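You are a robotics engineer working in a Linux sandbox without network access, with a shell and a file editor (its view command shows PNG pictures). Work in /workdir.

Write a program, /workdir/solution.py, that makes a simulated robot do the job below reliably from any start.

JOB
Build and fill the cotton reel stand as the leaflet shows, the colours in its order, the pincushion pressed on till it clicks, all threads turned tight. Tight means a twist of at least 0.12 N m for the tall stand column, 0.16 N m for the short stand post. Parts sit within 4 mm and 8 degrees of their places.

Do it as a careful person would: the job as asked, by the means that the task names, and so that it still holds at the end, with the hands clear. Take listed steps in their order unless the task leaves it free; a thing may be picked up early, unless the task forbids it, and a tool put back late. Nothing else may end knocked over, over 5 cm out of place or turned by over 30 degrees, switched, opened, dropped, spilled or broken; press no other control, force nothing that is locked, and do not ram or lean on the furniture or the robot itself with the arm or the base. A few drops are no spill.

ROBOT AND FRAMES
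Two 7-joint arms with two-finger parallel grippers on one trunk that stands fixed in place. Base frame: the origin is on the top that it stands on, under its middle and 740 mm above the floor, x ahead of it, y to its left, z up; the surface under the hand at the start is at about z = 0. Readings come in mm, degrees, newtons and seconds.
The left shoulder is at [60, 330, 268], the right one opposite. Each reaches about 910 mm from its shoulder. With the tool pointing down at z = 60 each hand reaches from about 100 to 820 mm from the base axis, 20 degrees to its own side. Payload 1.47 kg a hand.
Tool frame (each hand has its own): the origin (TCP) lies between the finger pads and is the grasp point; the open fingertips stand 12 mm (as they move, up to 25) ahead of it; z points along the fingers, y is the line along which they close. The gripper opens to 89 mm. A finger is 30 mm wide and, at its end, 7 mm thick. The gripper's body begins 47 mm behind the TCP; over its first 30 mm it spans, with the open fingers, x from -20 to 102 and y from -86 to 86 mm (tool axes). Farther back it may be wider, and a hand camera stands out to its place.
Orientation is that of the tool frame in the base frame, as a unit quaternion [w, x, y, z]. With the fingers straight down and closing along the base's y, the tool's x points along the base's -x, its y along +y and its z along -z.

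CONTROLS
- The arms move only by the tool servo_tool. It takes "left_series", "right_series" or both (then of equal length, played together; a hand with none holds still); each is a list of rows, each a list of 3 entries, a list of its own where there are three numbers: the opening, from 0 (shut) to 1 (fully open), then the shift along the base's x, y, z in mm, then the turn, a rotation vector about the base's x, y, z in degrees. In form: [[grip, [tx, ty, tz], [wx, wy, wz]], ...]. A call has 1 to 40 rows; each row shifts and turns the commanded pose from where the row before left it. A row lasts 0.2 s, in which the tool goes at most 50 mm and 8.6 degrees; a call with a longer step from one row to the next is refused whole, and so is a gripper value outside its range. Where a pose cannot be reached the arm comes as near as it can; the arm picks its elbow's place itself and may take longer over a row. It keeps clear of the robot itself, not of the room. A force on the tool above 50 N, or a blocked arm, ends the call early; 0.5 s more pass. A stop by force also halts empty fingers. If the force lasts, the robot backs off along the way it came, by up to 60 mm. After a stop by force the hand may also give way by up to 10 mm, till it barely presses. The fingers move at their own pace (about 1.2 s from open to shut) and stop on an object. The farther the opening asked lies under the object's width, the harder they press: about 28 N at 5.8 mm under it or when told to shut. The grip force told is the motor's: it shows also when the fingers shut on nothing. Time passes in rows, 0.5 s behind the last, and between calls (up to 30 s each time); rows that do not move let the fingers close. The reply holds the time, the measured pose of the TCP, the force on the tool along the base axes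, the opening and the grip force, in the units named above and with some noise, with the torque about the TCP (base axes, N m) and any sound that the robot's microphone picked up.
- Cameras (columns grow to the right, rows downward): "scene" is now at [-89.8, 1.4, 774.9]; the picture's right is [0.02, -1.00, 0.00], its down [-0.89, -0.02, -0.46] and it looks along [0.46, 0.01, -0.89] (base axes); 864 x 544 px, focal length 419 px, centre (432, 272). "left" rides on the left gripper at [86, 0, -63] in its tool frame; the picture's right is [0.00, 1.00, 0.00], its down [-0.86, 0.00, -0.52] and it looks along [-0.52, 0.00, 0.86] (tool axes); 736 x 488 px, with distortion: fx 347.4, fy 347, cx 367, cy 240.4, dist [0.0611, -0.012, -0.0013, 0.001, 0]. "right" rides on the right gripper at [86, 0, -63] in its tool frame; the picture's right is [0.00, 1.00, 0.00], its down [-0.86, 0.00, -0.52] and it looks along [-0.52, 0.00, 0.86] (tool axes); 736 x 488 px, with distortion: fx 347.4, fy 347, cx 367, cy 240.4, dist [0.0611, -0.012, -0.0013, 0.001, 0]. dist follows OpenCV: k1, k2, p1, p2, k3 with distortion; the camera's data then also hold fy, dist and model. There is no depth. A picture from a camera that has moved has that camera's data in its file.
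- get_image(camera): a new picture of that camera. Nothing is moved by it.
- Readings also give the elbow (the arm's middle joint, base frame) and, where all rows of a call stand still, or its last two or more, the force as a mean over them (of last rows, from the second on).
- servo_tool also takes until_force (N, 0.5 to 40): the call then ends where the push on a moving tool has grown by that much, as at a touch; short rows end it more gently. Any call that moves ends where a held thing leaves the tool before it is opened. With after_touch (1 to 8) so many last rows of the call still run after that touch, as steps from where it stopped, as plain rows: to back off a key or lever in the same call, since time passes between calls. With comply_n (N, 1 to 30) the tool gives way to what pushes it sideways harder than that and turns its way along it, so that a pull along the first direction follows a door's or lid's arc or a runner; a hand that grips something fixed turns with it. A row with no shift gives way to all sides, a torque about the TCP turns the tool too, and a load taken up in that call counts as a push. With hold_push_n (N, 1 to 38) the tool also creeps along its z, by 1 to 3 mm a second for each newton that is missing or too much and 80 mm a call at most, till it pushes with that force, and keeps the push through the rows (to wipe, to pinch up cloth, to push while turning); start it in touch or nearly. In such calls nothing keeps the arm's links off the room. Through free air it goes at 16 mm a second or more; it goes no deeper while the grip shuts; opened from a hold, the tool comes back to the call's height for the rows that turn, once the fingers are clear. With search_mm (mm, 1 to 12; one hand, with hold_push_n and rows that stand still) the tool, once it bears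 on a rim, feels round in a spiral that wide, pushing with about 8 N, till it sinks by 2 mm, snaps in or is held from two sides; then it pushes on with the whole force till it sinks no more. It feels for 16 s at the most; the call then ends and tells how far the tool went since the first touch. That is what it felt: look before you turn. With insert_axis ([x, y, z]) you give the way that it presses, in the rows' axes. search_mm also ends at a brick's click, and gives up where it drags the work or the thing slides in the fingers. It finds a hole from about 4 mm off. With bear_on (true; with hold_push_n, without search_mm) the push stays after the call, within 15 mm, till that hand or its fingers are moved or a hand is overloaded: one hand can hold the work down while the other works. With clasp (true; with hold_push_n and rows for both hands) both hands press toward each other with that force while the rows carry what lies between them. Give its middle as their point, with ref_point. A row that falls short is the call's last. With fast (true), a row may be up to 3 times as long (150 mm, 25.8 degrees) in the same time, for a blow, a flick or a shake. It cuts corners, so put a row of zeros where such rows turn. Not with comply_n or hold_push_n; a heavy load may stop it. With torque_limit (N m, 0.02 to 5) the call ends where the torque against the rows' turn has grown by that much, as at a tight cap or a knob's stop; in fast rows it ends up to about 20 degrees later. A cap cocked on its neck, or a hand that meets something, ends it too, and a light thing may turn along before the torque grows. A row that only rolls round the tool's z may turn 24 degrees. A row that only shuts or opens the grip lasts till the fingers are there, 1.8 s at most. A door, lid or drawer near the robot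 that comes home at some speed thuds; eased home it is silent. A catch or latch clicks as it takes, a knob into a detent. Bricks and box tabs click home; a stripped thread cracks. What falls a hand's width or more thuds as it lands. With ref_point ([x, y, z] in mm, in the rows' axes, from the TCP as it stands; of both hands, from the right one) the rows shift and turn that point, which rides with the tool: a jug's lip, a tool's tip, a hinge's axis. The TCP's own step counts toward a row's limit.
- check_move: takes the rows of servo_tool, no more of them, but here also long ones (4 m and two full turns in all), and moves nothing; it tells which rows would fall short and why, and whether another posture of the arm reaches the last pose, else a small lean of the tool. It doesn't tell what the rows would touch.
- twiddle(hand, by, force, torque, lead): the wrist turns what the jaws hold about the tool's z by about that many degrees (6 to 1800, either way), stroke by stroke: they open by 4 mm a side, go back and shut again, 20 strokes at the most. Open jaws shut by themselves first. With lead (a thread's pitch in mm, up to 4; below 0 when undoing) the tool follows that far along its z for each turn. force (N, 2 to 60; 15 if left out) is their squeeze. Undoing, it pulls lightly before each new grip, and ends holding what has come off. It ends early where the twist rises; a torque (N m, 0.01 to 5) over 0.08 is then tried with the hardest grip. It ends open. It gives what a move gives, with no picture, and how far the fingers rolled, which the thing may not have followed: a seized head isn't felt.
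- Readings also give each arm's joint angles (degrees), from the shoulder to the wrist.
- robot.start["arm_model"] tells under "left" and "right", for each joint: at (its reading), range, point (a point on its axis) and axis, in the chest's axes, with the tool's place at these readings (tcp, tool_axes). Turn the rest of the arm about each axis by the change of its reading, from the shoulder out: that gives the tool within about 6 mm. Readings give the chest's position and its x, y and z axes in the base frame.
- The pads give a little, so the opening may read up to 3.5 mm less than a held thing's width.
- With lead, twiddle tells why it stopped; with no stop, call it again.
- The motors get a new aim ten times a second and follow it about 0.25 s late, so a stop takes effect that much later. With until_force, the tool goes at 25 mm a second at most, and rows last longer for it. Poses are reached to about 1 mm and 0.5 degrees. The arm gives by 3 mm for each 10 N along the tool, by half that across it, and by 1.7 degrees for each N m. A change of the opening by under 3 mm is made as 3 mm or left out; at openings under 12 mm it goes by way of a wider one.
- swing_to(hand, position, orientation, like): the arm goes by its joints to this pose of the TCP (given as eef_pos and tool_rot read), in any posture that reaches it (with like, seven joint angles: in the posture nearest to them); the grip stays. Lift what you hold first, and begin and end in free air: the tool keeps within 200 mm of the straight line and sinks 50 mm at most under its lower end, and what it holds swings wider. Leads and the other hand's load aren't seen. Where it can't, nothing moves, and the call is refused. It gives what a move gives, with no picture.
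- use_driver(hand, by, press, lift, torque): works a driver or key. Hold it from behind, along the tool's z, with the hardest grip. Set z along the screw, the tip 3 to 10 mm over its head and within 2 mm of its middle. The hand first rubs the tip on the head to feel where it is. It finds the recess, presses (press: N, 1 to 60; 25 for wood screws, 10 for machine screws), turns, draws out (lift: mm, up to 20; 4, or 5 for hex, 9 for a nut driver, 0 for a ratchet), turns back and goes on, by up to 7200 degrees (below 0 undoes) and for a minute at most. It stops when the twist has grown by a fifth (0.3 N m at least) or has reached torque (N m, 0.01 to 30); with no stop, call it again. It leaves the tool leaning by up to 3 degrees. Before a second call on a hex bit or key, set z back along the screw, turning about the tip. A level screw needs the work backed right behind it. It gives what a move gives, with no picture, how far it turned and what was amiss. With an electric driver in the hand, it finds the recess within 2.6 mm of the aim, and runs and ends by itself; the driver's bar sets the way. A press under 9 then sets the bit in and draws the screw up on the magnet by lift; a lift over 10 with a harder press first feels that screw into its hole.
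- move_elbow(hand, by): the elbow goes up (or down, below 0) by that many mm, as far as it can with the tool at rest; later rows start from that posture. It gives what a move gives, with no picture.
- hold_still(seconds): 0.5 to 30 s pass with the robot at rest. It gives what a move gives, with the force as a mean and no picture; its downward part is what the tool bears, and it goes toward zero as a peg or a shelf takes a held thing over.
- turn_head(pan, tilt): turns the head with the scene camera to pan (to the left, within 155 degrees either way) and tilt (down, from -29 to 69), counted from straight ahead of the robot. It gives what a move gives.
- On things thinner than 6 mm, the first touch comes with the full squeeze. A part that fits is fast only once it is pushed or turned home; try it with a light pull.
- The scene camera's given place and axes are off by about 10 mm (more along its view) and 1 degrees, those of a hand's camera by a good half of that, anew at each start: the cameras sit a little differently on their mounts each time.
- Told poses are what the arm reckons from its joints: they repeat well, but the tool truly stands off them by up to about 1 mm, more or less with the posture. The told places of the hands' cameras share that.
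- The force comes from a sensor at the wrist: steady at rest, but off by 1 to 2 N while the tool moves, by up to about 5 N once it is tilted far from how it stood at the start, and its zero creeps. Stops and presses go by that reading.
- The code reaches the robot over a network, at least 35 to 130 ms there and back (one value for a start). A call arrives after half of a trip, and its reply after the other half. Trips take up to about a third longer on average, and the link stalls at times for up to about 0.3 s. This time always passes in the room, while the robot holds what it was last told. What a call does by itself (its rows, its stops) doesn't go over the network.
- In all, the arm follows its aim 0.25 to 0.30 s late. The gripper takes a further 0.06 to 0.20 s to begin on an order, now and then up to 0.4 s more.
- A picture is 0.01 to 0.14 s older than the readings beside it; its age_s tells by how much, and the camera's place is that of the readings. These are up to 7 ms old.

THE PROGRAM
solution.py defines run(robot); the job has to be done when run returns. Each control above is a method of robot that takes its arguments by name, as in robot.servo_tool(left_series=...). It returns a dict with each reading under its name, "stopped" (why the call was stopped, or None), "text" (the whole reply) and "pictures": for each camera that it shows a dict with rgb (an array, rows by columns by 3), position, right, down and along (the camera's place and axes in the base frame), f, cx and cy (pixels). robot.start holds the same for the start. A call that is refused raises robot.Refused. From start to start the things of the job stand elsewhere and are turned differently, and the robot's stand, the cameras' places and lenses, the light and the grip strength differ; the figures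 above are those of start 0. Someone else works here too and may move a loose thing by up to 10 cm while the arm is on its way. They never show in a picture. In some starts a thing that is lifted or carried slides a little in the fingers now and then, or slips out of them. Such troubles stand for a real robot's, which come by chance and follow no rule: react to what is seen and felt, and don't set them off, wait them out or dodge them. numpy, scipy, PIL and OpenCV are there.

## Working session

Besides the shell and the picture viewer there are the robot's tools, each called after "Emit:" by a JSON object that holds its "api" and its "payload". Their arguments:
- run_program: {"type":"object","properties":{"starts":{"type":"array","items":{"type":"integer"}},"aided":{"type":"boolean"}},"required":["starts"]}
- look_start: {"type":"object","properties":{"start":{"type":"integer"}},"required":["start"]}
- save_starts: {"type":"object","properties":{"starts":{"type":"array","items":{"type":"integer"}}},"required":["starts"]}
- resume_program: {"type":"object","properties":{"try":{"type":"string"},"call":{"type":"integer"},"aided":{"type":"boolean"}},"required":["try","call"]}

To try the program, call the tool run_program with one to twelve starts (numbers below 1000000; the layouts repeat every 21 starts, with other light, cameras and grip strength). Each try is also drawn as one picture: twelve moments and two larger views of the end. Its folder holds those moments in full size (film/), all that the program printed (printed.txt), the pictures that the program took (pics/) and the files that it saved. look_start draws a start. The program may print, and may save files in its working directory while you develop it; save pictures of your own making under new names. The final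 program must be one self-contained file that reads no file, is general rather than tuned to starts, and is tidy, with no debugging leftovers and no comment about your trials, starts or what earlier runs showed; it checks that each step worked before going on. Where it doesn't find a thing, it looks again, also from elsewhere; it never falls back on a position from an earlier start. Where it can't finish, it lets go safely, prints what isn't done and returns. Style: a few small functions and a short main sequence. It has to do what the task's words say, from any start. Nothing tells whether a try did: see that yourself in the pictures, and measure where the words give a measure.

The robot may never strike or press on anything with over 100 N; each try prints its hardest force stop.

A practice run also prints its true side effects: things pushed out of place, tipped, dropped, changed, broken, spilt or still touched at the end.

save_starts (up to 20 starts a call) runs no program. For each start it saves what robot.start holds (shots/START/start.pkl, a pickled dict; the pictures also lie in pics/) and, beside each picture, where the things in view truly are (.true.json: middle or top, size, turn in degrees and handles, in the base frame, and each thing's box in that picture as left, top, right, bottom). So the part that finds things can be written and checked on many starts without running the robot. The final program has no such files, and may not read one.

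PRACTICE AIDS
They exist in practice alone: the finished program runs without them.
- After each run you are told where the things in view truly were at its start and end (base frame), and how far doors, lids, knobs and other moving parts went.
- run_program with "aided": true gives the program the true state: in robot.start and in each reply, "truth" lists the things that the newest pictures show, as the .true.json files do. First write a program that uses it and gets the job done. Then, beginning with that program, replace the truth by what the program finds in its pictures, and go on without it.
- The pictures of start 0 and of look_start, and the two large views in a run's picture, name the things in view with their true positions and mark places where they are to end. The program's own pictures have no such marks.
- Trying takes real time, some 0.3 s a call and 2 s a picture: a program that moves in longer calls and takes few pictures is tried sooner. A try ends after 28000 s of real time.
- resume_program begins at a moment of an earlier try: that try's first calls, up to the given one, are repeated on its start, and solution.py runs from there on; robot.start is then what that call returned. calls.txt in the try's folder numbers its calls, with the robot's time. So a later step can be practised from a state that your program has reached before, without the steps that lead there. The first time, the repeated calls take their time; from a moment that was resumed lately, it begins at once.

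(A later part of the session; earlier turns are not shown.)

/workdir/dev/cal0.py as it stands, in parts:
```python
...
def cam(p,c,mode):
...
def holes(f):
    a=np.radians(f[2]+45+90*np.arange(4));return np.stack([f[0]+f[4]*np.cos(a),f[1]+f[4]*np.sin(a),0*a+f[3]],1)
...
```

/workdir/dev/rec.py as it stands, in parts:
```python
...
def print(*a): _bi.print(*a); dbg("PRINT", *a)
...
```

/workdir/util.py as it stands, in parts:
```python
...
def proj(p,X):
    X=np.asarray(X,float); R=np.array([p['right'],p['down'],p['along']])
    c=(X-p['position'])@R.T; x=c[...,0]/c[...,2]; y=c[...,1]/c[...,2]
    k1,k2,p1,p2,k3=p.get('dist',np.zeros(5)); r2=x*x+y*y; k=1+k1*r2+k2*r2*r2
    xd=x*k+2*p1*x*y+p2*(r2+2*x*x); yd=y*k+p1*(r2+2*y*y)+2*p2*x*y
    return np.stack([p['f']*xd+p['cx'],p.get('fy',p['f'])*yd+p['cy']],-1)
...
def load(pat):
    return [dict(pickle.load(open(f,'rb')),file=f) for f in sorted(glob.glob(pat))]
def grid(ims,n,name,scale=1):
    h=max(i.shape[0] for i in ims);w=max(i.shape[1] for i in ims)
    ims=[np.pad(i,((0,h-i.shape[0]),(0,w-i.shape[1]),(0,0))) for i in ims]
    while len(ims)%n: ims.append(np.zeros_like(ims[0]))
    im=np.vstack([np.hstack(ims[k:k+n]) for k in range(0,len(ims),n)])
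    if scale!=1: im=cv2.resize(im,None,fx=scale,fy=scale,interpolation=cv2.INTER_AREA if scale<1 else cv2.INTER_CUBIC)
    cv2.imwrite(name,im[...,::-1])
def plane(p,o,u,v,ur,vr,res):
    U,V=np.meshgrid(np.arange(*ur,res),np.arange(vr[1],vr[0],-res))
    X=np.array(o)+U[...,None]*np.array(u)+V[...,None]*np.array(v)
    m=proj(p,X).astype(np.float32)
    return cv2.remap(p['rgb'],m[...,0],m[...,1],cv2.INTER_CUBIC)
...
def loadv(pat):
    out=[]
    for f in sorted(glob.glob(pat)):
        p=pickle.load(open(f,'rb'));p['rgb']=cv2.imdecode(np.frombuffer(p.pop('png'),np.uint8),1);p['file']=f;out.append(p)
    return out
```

```bash
cd /workdir; cat > dev/data.py <<'E'
import sys; sys.path.insert(0,'/workdir'); sys.path.insert(0,'/workdir/dev')
from util import *
import os
SH={'iron stand foot':'foot','brass reel pin':'pin','large cotton reel':'large','upper tier plate':'plate','small cotton reel':'small','tall stand column':'column','short stand post':'post','pincushion':'cushion','pin block':'block','reel stand leaflet':'leaflet'}
STARTS=range(21,41)
def folder(s): return glob.glob(f'/workdir/runs/01[78]_start{s}')[0]
def truth(s):
    T=[]
    for t in pickle.load(open(folder(s)+'/truth.pkl','rb')):
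        if t['name'] in SH and not any(np.hypot(*(np.array(t['centre'][:2])-u[1]))<5 and u[0]==SH[t['name']] for u in T): T.append((SH[t['name']],np.array(t['centre'][:2]),t['yaw']))
    return sorted(T,key=lambda t:t[0])
def pics(s,tag='*'): return loadv(folder(s)+f'/v*_{tag}.pkl')
E
cat > dev/cal2.py <<'E'
from data import *
from cal0 import cam,holes,least_squares
import cal0
def ring(p,X,span):
    res=.25;ur=(-span-9,span+9)
    im=plane(p,X,[1,0,0],[0,1,0],ur,ur,res).astype(np.float32)
    y=np.clip(np.log((im[...,0]+8)/(im[...,2]+8)),-.1,.8)
    g=np.hypot(*np.mgrid[-36:37,-36:37])*res
    k=((g>4)&(g<6.6)).astype(np.float32);k=cv2.GaussianBlur(k,(0,0),1.5)
    s=cv2.matchTemplate(y,k,cv2.TM_CCOEFF_NORMED);i,j=np.unravel_index(s.argmax(),s.shape)
    if s.max()<.6 or min(i,j)<1 or max(i,j)>=len(s)-1: return None
    di=.5*(s[i-1,j]-s[i+1,j])/(s[i-1,j]-2*s[i,j]+s[i+1,j]);dj=.5*(s[i,j-1]-s[i,j+1])/(s[i,j-1]-2*s[i,j]+s[i,j+1])
    return proj(p,X+[ur[0]+(j+dj+36)*res,ur[1]-(i+di+36)*res,0])
out={}
for s in STARTS:
    T=truth(s);F=[t for t in T if t[0]=='foot'][0];L=[t for t in T if t[0]=='leaflet']
    for h in ('right','left'):
        P=[p for p in pics(s,'c') if p['hand']==h];v=np.r_[F[1],F[2],np.zeros(9)]
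        H=lambda v:holes(np.r_[v[:3],20,64])
        for span in (22,5):
            obs=[(p,k,ring(cam(p,v[3:9],1),X,span)) for p in P for k,X in enumerate(H(v))];obs=[o for o in obs if o[2] is not None]
            fun=lambda v:np.concatenate([proj(cam(p,v[3:],1),H(v)[k])-u for p,k,u in obs])
            r=least_squares(fun,v[:9],loss='soft_l1',f_scale=.5);v=r.x
        r9=least_squares(fun,np.r_[v,0,0,0],loss='soft_l1',f_scale=.5)
        out[s,h]=v[3:9]
        print(s,h[0],len(obs),(v[:3]-np.r_[F[1],F[2]]).round(1),v[3:].round(1),'rms %.2f %.2f'%(np.sqrt(np.mean(r.fun**2)),np.sqrt(np.mean(r9.fun**2))),r9.x[9:].round(1),(len(T),L[0][1],L[0][2]) if L and h=='left' else '')
pickle.dump(out,open('tmp/cal2.pkl','wb'))
E
python3 dev/cal2.py
```

```text
21 r 25 [-0.2  0.2  0.6] [-0.1  2.4  5.2 -0.2  0.4 -0.9] rms 0.54 0.53 [-0.   1.  -0.6] 
21 l 25 [0.9 1.1 0.1] [ 0.8  1.5 10.7  0.   0.2 -0.4] rms 0.39 0.39 [-0.3 -0.4  0.4] (19, array([620., -92.]), -86.0)
22 r 24 [-0.5 -1.2 -0.1] [-3.3 -6.   2.7 -0.4  0.6  0.4] rms 0.97 0.96 [ 0.3 -1.7  0.2] 
22 l 26 [-0.  -0.5 -0.3] [-0.2  2.3 -6.1 -0.5 -0.1 -0.3] rms 0.34 0.34 [ 0.3 -0.6  0.3] (19, array([637., -27.]), -92.0)
23 r 14 [0.3 1.2 0.1] [-1.3 -6.3 -2.3  0.1 -0.2 -0.3] rms 0.22 0.20 [ 1.   0.9 -0.5] 
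23 l 26 [0.2 0.4 0.2] [ 0.9 -1.8 -1.5 -0.2  0.1 -0.2] rms 0.25 0.25 [ 0.1 -0.   0.1] (19, array([639., 248.]), -89.0)
24 r 24 [-0.6 -0.6 -0.2] [ 2.6 -5.3  3.9 -0.3  0.6 -0.1] rms 0.24 0.24 [ 0.1 -0.1  0.2] 
24 l 25 [-0.2 -0.3  0.1] [-2.3  6.   4.  -0.1 -0.3 -0.5] rms 0.30 0.30 [-0.4 -0.8 -1.4] (19, array([ 645., -155.]), -90.0)
25 r 24 [ 0.2 -0.  -0.5] [ 1.1 -4.3 -8.7 -0.4  0.2  0.1] rms 0.56 0.55 [ 0.5 -0.7 -0.4] 
25 l 23 [ 0.1 -1.  -0.3] [ 2.  -1.4 -9.6  0.1 -0.2 -0. ] rms 0.19 0.19 [ 0.3  0.1 -1.2] 
26 r 24 [ 0.4 -0.4 -0. ] [-2.9 -6.   7.6 -0.2  0.   0. ] rms 0.23 0.23 [-0.2  0.8 -1.3] 
26 l 25 [ 0.6 -0.2  0. ] [ 4.4  5.4  9.1  0.5  0.5 -0. ] rms 0.19 0.17 [-0.2 -0.2 -1.8] (19, array([ 643., -122.]), -90.0)
27 r 23 [-0.5  0.4  0.9] [-2.1  0.7  6.9 -0.4 -0.3 -0. ] rms 0.37 0.37 [ 0.   2.1 -0.5] 
27 l 24 [-0.3  0.2  0.8] [ -0.2   4.4 -14.4  -0.4   0.2  -0.7] rms 0.33 0.33 [ 0.2 -0.1 -0.1] (19, array([ 630., -105.]), -95.0)
28 r 25 [-1.3 -0.7  0. ] [ 6.3  0.   3.3 -0.  -0.2 -0.1] rms 0.26 0.25 [0.5 1.  1.6] 
28 l 24 [-0.2 -0.5  0. ] [ 2.4 -1.   1.  -0.6 -0.1 -0.3] rms 0.13 0.12 [ 0.4  0.2 -0.4] 
29 r 21 [-0.7 -0.9 -0.2] [-2.3  5.5 -3.  -0.2 -0.5 -0.1] rms 0.24 0.22 [0.7 1.7 1.3] 
29 l 25 [ 0.2 -0.2  0.5] [-0.8 -5.  -1.2 -0.1 -0.3 -0.7] rms 0.46 0.47 [-0.1 -0.6 -0.2] 
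30 r 26 [ 0.2 -0.3  0.2] [ 2.4 -4.4 -9.4  0.1  0.8  0.7] rms 0.14 0.14 [ 0.2 -0.  -0. ] 
30 l 25 [-0.  -0.8  0.7] [ 0.2 -6.8  8.1 -0.1 -0.1  0.3] rms 0.18 0.18 [ 0.1  0.  -0.3] 
31 r 23 [ 0.2  0.1 -0.5] [-5.9 -0.9  0.   0.  -0.4  0.7] rms 0.44 0.43 [ 0.   0.1 -1.2] 
31 l 24 [ 0.5  0.  -0.4] [-2.1 -3.5  4.  -0.2 -0.4 -0.2] rms 0.32 0.31 [-0.3 -1.  -1.8] (19, array([640.,  87.]), -87.0)
32 r 24 [1.5 0.1 0.4] [ 8.6  2.8 -4.4 -0.4  0.2  0.2] rms 0.29 0.28 [-0.4 -0.6 -1.9] 
32 l 24 [ 0.2 -0.9  0.5] [-1.2  4.9 -1.2  0.3  0.4  0.2] rms 0.19 0.19 [ 0.1  0.4 -0.8] (19, array([640., -31.]), -89.0)
33 r 25 [-0.4 -0.4 -0.1] [-1.3 -1.7  6.2  0.1  0.2 -0. ] rms 0.22 0.20 [ 0.7 -0.2  0.8] 
33 l 24 [-0.3 -0.   0.2] [ 1.3  0.4  5.  -0.3 -0.3  0.5] rms 0.21 0.20 [-0.   0.7 -1. ] 
34 r 25 [-0.  -0.1 -0.1] [ 0.5  2.9 -3.6 -0.3 -0.2  0.2] rms 0.34 0.33 [ 0.3  0.7 -0.1] 
34 l 24 [-0.1 -0.3  0.1] [-2.3 -4.6  8.3 -0.  -0.3  0.8] rms 0.35 0.34 [-0.   0.1 -2.3] (19, array([642., -20.]), -90.0)
35 r 23 [ 0.   0.2 -0.6] [ 3.8 -3.2 -5.   0.1  0.2 -0.1] rms 0.16 0.15 [ 0.2  1.5 -0.3] 
35 l 23 [-0.1  0.3 -0.8] [ 5.8 -3.9  7.8 -0.7  0.2  0.3] rms 0.28 0.28 [ 0.1 -0.3  0.6] 
36 r 22 [-0.6 -0.1 -0.2] [-1.6 -1.  -7.1  0.2 -0.  -0.3] rms 0.34 0.34 [-0.3 -0.9 -0.2] 
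36 l 25 [-0.2  0.4 -0.4] [ 4.6 -2.3 -3.1  0.4 -0.4 -0.4] rms 0.37 0.37 [ 0.5 -0.4  1.1] 
37 r 26 [-0.3 -0.5 -0.3] [ 1.7  0.6  5.9 -0.4 -0.3  0.7] rms 0.16 0.15 [-0.3  0.3 -1.1] 
37 l 26 [-0.3  0.4 -0. ] [ 0.9  2.   1.3 -0.3  0.3 -0.1] rms 0.24 0.24 [-0.4 -0.3 -0.1] (19, array([594., 152.]), -88.0)
38 r 27 [-0.2 -0.9 -0.1] [ 4.   0.2  9.9  0.5 -0.5  0.3] rms 0.33 0.33 [ 0.4 -0.5  0.4] 
38 l 24 [0.5 0.2 0.1] [ 1.6 -3.7 -5.7 -0.3 -0.   0.2] rms 0.24 0.22 [-0.7 -0.4 -0.5] 
39 r 24 [-0.1 -0.1  0.4] [ 3.9  3.1  4.1 -0.3  0.2 -0.3] rms 0.27 0.27 [-0.2 -0.9 -0.8] 
39 l 23 [0.3 0.  0.1] [ 4.6 -3.1 15.8 -0.2  0.3 -0.2] rms 0.21 0.21 [-0.1 -0.9  0.2] 
40 r 25 [-0.2 -0.2  0.2] [ 2.9 -0.8 -2.9  0.2  0.2 -0.1] rms 0.23 0.22 [-0.   0.7 -0.5] 
40 l 25 [-0.7  0.1  0.5] [ 3.2 -5.4 11.2 -0.7  0.2 -0.5] rms 0.16 0.16 [-0.3  0.  -0.8] 
```

```bash
cd /workdir; cat >> dev/data.py <<'E'
from cal0 import cam
_C=pickle.load(open('/workdir/tmp/cal2.pkl','rb'))
def calpics(s,tag='*'): return [cam(p,_C[s,p['hand']],1) for p in pics(s,tag)]
E
cat > dev/t.py <<'E'
from data import *
ims=[]
for s in STARTS:
    T=[t for t in truth(s) if t[0] not in('pin','leaflet')];P=calpics(s,'s')
    assert len(T)==14,(s,len(T))
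    for n,c,y in T:
        X=np.r_[c,20 if n!='column' else 50];best=None
        for p in P:
            u=proj(p,X);d=np.linalg.norm(X-p['position'])
            if 25<u[0]<710 and 25<u[1]<(300 if not 260<u[0]<480 else 380) and (best is None or d<best[0]): best=(d,p,u)
        if best is None: ims.append(np.zeros((76,76,3),np.uint8));print(s,n,c);continue
        d,p,u=best;h=int({'foot':200,'block':170,'plate':120,'column':130,'post':80}.get(n,64)*347/d)
        ims.append(cv2.resize(cv2.getRectSubPix(p['rgb'],(h,h),tuple(map(float,u))),(76,76),interpolation=cv2.INTER_CUBIC))
grid(ims,14,'tmp/a.png')
E
python3 dev/t.py
```

```text
22 small [ 214. -306.]
23 large [ 88. 548.]Traceback (most recent call last):
  File "/workdir/dev/t.py", line 5, in <module>
    assert len(T)==14,(s,len(T))
           ^^^^^^^^^^
AssertionError: (28, 12)
```

View /workdir/tmp/a.png

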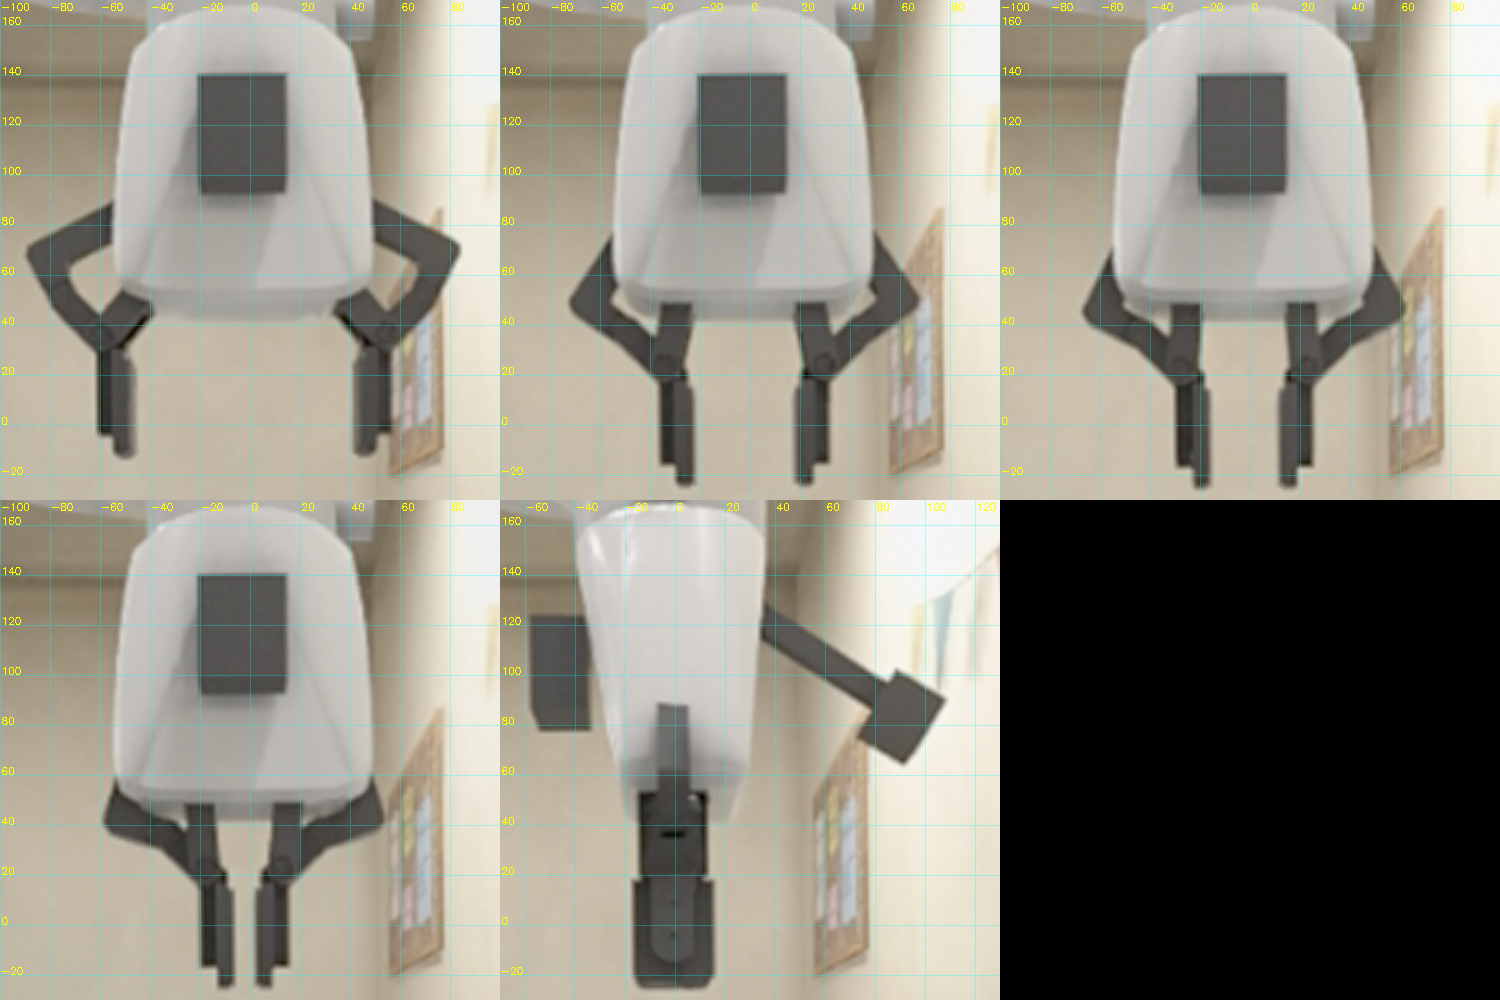

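```bash
cd /workdir; sed -i 's/    assert len(T)==14,(s,len(T))/    T+=[("x",np.array([9000,9000]),0)]*(14-len(T))/; s/;print(s,n,c);continue/;continue/' dev/t.py; python3 dev/t.py
```

```text
(no output)
```

View /workdir/tmp/a.png

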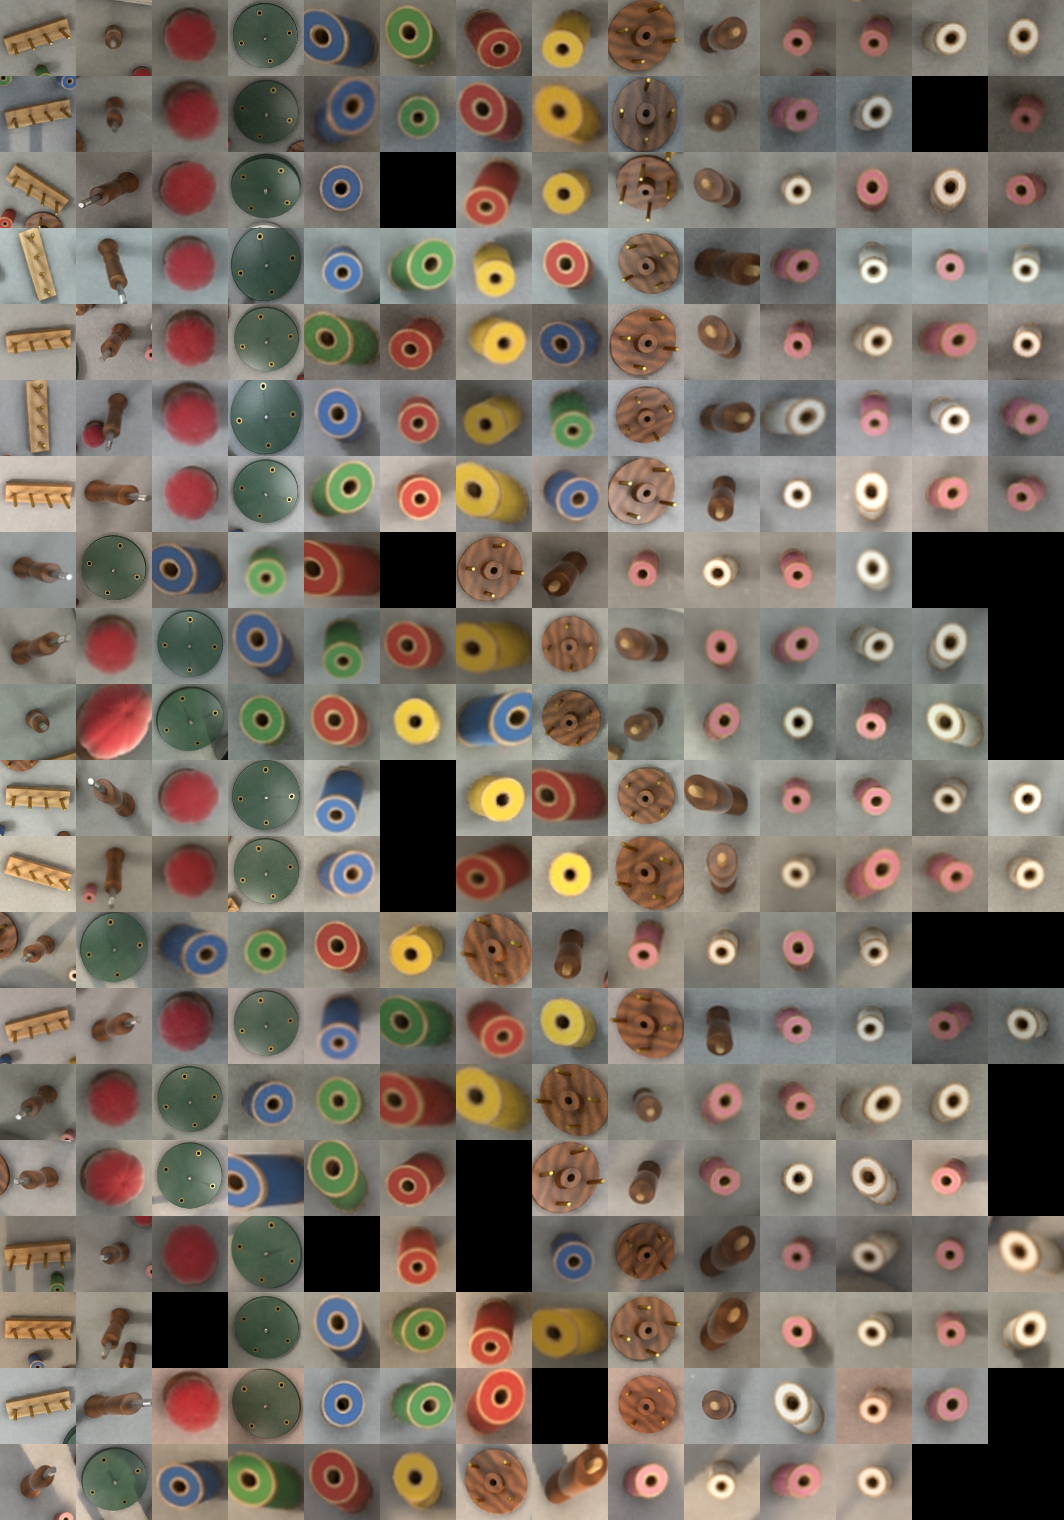

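```bash
cd /workdir; python3 -c "
from util import *
P=[load(f)[0] for f in ['runs/006*/overstud*','runs/007*/overhole*']]+load('runs/008*/over*')[-2:]+load('runs/009*/over*')+load('runs/010*/over*')+load('runs/007*/prepin*')[:1]+load('runs/008*/pre*')[-1:]
for p in P: print(p['file'],p['p'])
grid([p['rgb'][60:,118:618] for p in P],3,'tmp/a.png')
"
```

```text
runs/006_start0/overstud_r004.pkl [271.1 -17.  120.7]
runs/007_start0/overhole_l004.pkl [317.2  26.2  89.9]
runs/008_start0/over_l014.pkl [223.9 -60.2 121.8]
runs/008_start0/over_l019.pkl [270.  -16.7 185.1]
runs/009_start0/over_r004.pkl [270.9 -17.1 205.4]
runs/009_start0/over_r009.pkl [291.6 -40.9 195.5]
runs/010_start0/over_r004.pkl [271.2 -18.3 234.4]
runs/007_start0/prepin_l001.pkl [351.8 223.7 109.7]
runs/008_start0/pre_l016.pkl [442.2  26.7  85.6]
```

View /workdir/tmp/a.png

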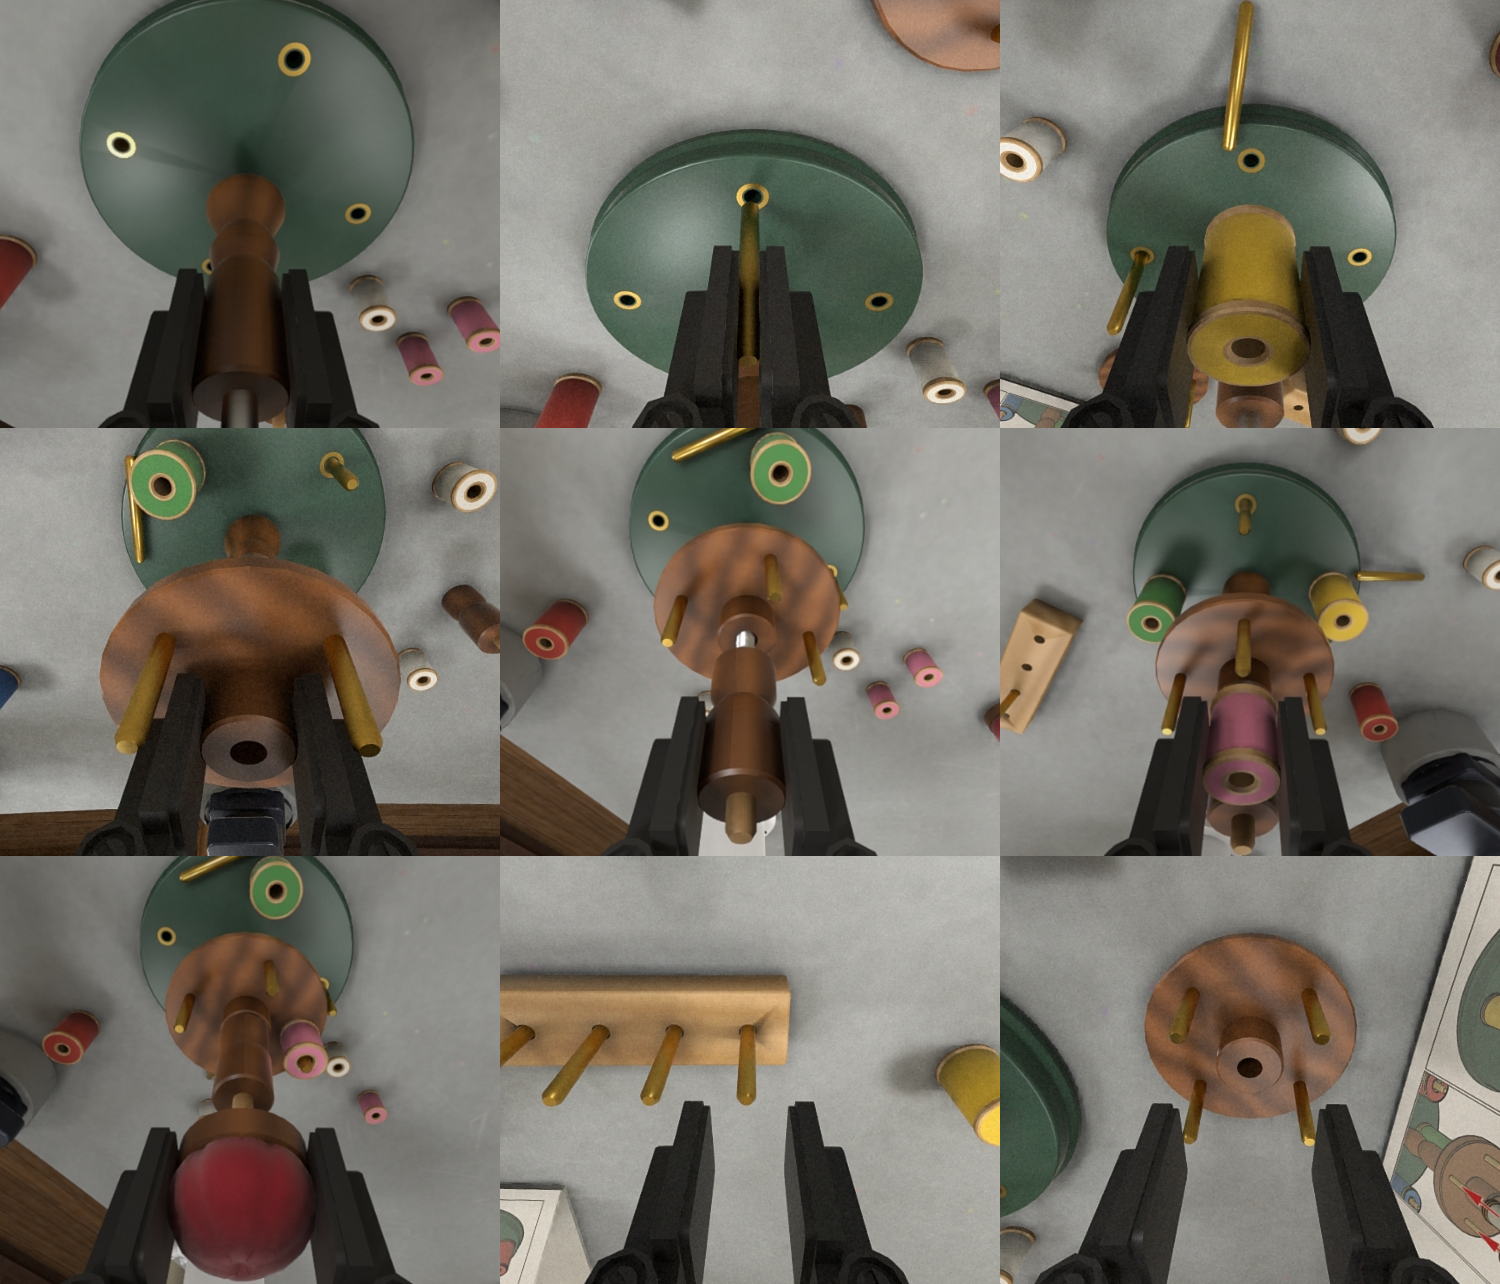

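```bash
cd /workdir; cat > dev/t.py <<'E'
from data import *
np.set_printoptions(suppress=True,linewidth=200,precision=2)
M=np.array([[1/3,1/3,1/3],[1,-1,0],[.5,.5,-1]],np.float32)
def feat(rgb):
    f=cv2.transform(np.log(cv2.GaussianBlur(rgb.astype(np.float32),(0,0),.7)+12),M)
    s=cv2.resize(f,None,fx=.125,fy=.125,interpolation=cv2.INTER_AREA)
    ok=(np.hypot(s[...,1],s[...,2])<.25)&(s[...,0]>4.4)
    g=np.median(s[ok],0)
    w=((np.hypot(*(s-g)[...,1:].transpose(2,0,1))<.12)&(s[...,0]>g[0]-.5)).astype(np.float32)[...,None]
    t=(cv2.GaussianBlur(s*w,(0,0),5)+.02*g)/(cv2.GaussianBlur(w,(0,0),5)[...,None]+.02)
    return f-cv2.resize(t,f.shape[1::-1])
def samp(p,X):
    u=proj(p,X).astype(np.float32)
    if not((u[:,0]>3)&(u[:,0]<732)&(u[:,1]>3)&(u[:,1]<300)).all(): return None
    return cv2.remap(p['F'],u[None,:,0],u[None,:,1],cv2.INTER_LINEAR)[0]
def ring(c,r,z,a=np.arange(0,360,30)):
    a=np.radians(a);return np.c_[c[0]+r*np.cos(a),c[1]+r*np.sin(a),0*a+z]
D={}
for s in STARTS:
    P=calpics(s)
    for p in P:p['F']=feat(p['rgb'])
    for n,c,y in truth(s):
        top={'large':(10,42),'small':(8,28),'foot':(40,20),'plate':(22,8),'cushion':(8,35),'post':(8,50),'column':(8,85),'block':(10,22)}.get(n)
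        if not top: continue
        A=[];B=[];H=[];O=[]
        for p in P:
            v=samp(p,ring(c,*top))
            if v is None: continue
            A.append(np.median(v,0));d=p['position'][:2]-c;a=np.degrees(np.arctan2(d[1],d[0]))
            v=samp(p,ring(c,{'large':15,'small':11,'cushion':21,'post':12,'column':12}.get(n,0),top[1]*.5,a+np.arange(-60,61,20)))
            if v is not None and np.linalg.norm(d)>.45*p['position'][2]:B.append(np.median(v,0))
            H.append(samp(p,ring(c,1,top[1])).mean(0))
            v=samp(p,ring(c,130 if n=='foot' else 60,0))
            if v is not None:O+=list(v[::3])
        if not A: print(s,n,c,'unseen');continue
        m=np.median(A,0)
        if n=='large': n='blue' if m[2]<-.2 else 'green' if m[1]<-.1 else 'red' if m[1]>.45 else 'yellow'
        if n=='small': n='pink' if m[1]>.22 else 'white'
        D.setdefault(n,[]).extend(A);D.setdefault(n+' side',[]).extend(B);D.setdefault('table',[]).extend(O)
        if n in('white',):D.setdefault('hole',[]).extend(H)
for k in sorted(D):
    v=np.array(D[k])
    if len(v):print(k.ljust(14),len(v),np.median(v,0),'lo',np.percentile(v,5,0),'hi',np.percentile(v,95,0))
E
python3 dev/t.py
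```

```text
21 large [372. 347.] unseen
22 small [ 214. -306.] unseen
23 large [175. 559.] unseen
26 column [ 293. -424.] unseen
26 large [307. 221.] unseen
32 large [202. 268.] unseen
34 large [271. 317.] unseen
37 large [283. 481.] unseen
37 large [106. 425.] unseen
38 large [277. 335.] unseen
39 cushion [ 313. -378.] unseen
39 small [ 207. -285.] unseen
block          71 [-0.15  0.21  0.41] lo [-0.24  0.19  0.34] hi [-0.02  0.24  0.49]
block side     53 [-0.04  0.19  0.38] lo [-0.69  0.17  0.29] hi [0.07 0.35 0.91]
blue           95 [-0.24 -0.33 -0.54] lo [-0.35 -0.38 -0.58] hi [-0.17 -0.26 -0.48]
blue side      68 [-0.66 -0.27 -0.46] lo [-0.88 -0.31 -0.51] hi [-0.46 -0.22 -0.4 ]
column         63 [-0.5   0.27  0.31] lo [-0.61  0.15  0.13] hi [-0.21  0.35  0.45]
column side    46 [-0.74  0.34  0.47] lo [-0.9   0.29  0.36] hi [-0.5   0.45  0.66]
cushion        60 [-0.45  0.75  0.31] lo [-0.58  0.62  0.25] hi [-0.31  0.9   0.35]
cushion side   50 [-0.74  0.42  0.23] lo [-0.92  0.3   0.2 ] hi [-0.46  0.52  0.26]
foot           305 [-0.42 -0.18  0.01] lo [-0.53 -0.23 -0.  ] hi [-0.31 -0.11  0.03]
foot side      3 [-0.67 -0.12  0.02] lo [-0.78 -0.2   0.02] hi [-0.5  -0.1   0.03]
green          77 [-0.32 -0.4   0.26] lo [-0.41 -0.43  0.22] hi [-0.21 -0.35  0.29]
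green side     58 [-0.74 -0.35  0.23] lo [-0.93 -0.38  0.2 ] hi [-0.59 -0.31  0.27]
hole           233 [-1.14  0.27  0.53] lo [-1.61  0.21  0.41] hi [-0.65  0.36  0.71]
pink           204 [0.12 0.39 0.11] lo [0.03 0.33 0.06] hi [0.21 0.45 0.16]
pink side      160 [-0.34  0.44  0.09] lo [-0.54  0.4   0.07] hi [-0.23  0.47  0.13]
plate          149 [-0.55  0.31  0.42] lo [-0.66  0.18  0.2 ] hi [-0.27  0.36  0.51]
plate side     105 [-0.87  0.41  0.63] lo [-1.45  0.22  0.25] hi [-0.23  0.52  0.89]
post           99 [-0.5   0.28  0.35] lo [-0.7   0.2   0.21] hi [-0.29  0.37  0.52]
post side      79 [-0.75  0.26  0.32] lo [-0.91  0.19  0.21] hi [-0.55  0.37  0.47]
red            71 [-0.37  0.77  0.47] lo [-0.53  0.71  0.44] hi [-0.27  0.8   0.5 ]
red side       53 [-0.76  0.68  0.42] lo [-0.93  0.62  0.37] hi [-0.64  0.76  0.47]
table          3184 [ 0.03 -0.   -0.  ] lo [-0.42 -0.02 -0.02] hi [0.1  0.2  0.31]
white          233 [0.38 0.03 0.05] lo [ 0.27 -0.03 -0.01] hi [0.47 0.06 0.09]
white side     182 [-0.08  0.02  0.05] lo [-0.27  0.01  0.03] hi [0.15 0.05 0.09]
yellow         66 [-0.    0.16  0.94] lo [-0.12  0.12  0.87] hi [0.05 0.18 1.01]
yellow side    52 [-0.43  0.18  0.89] lo [-0.6   0.17  0.81] hi [-0.19  0.2   0.97]
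```

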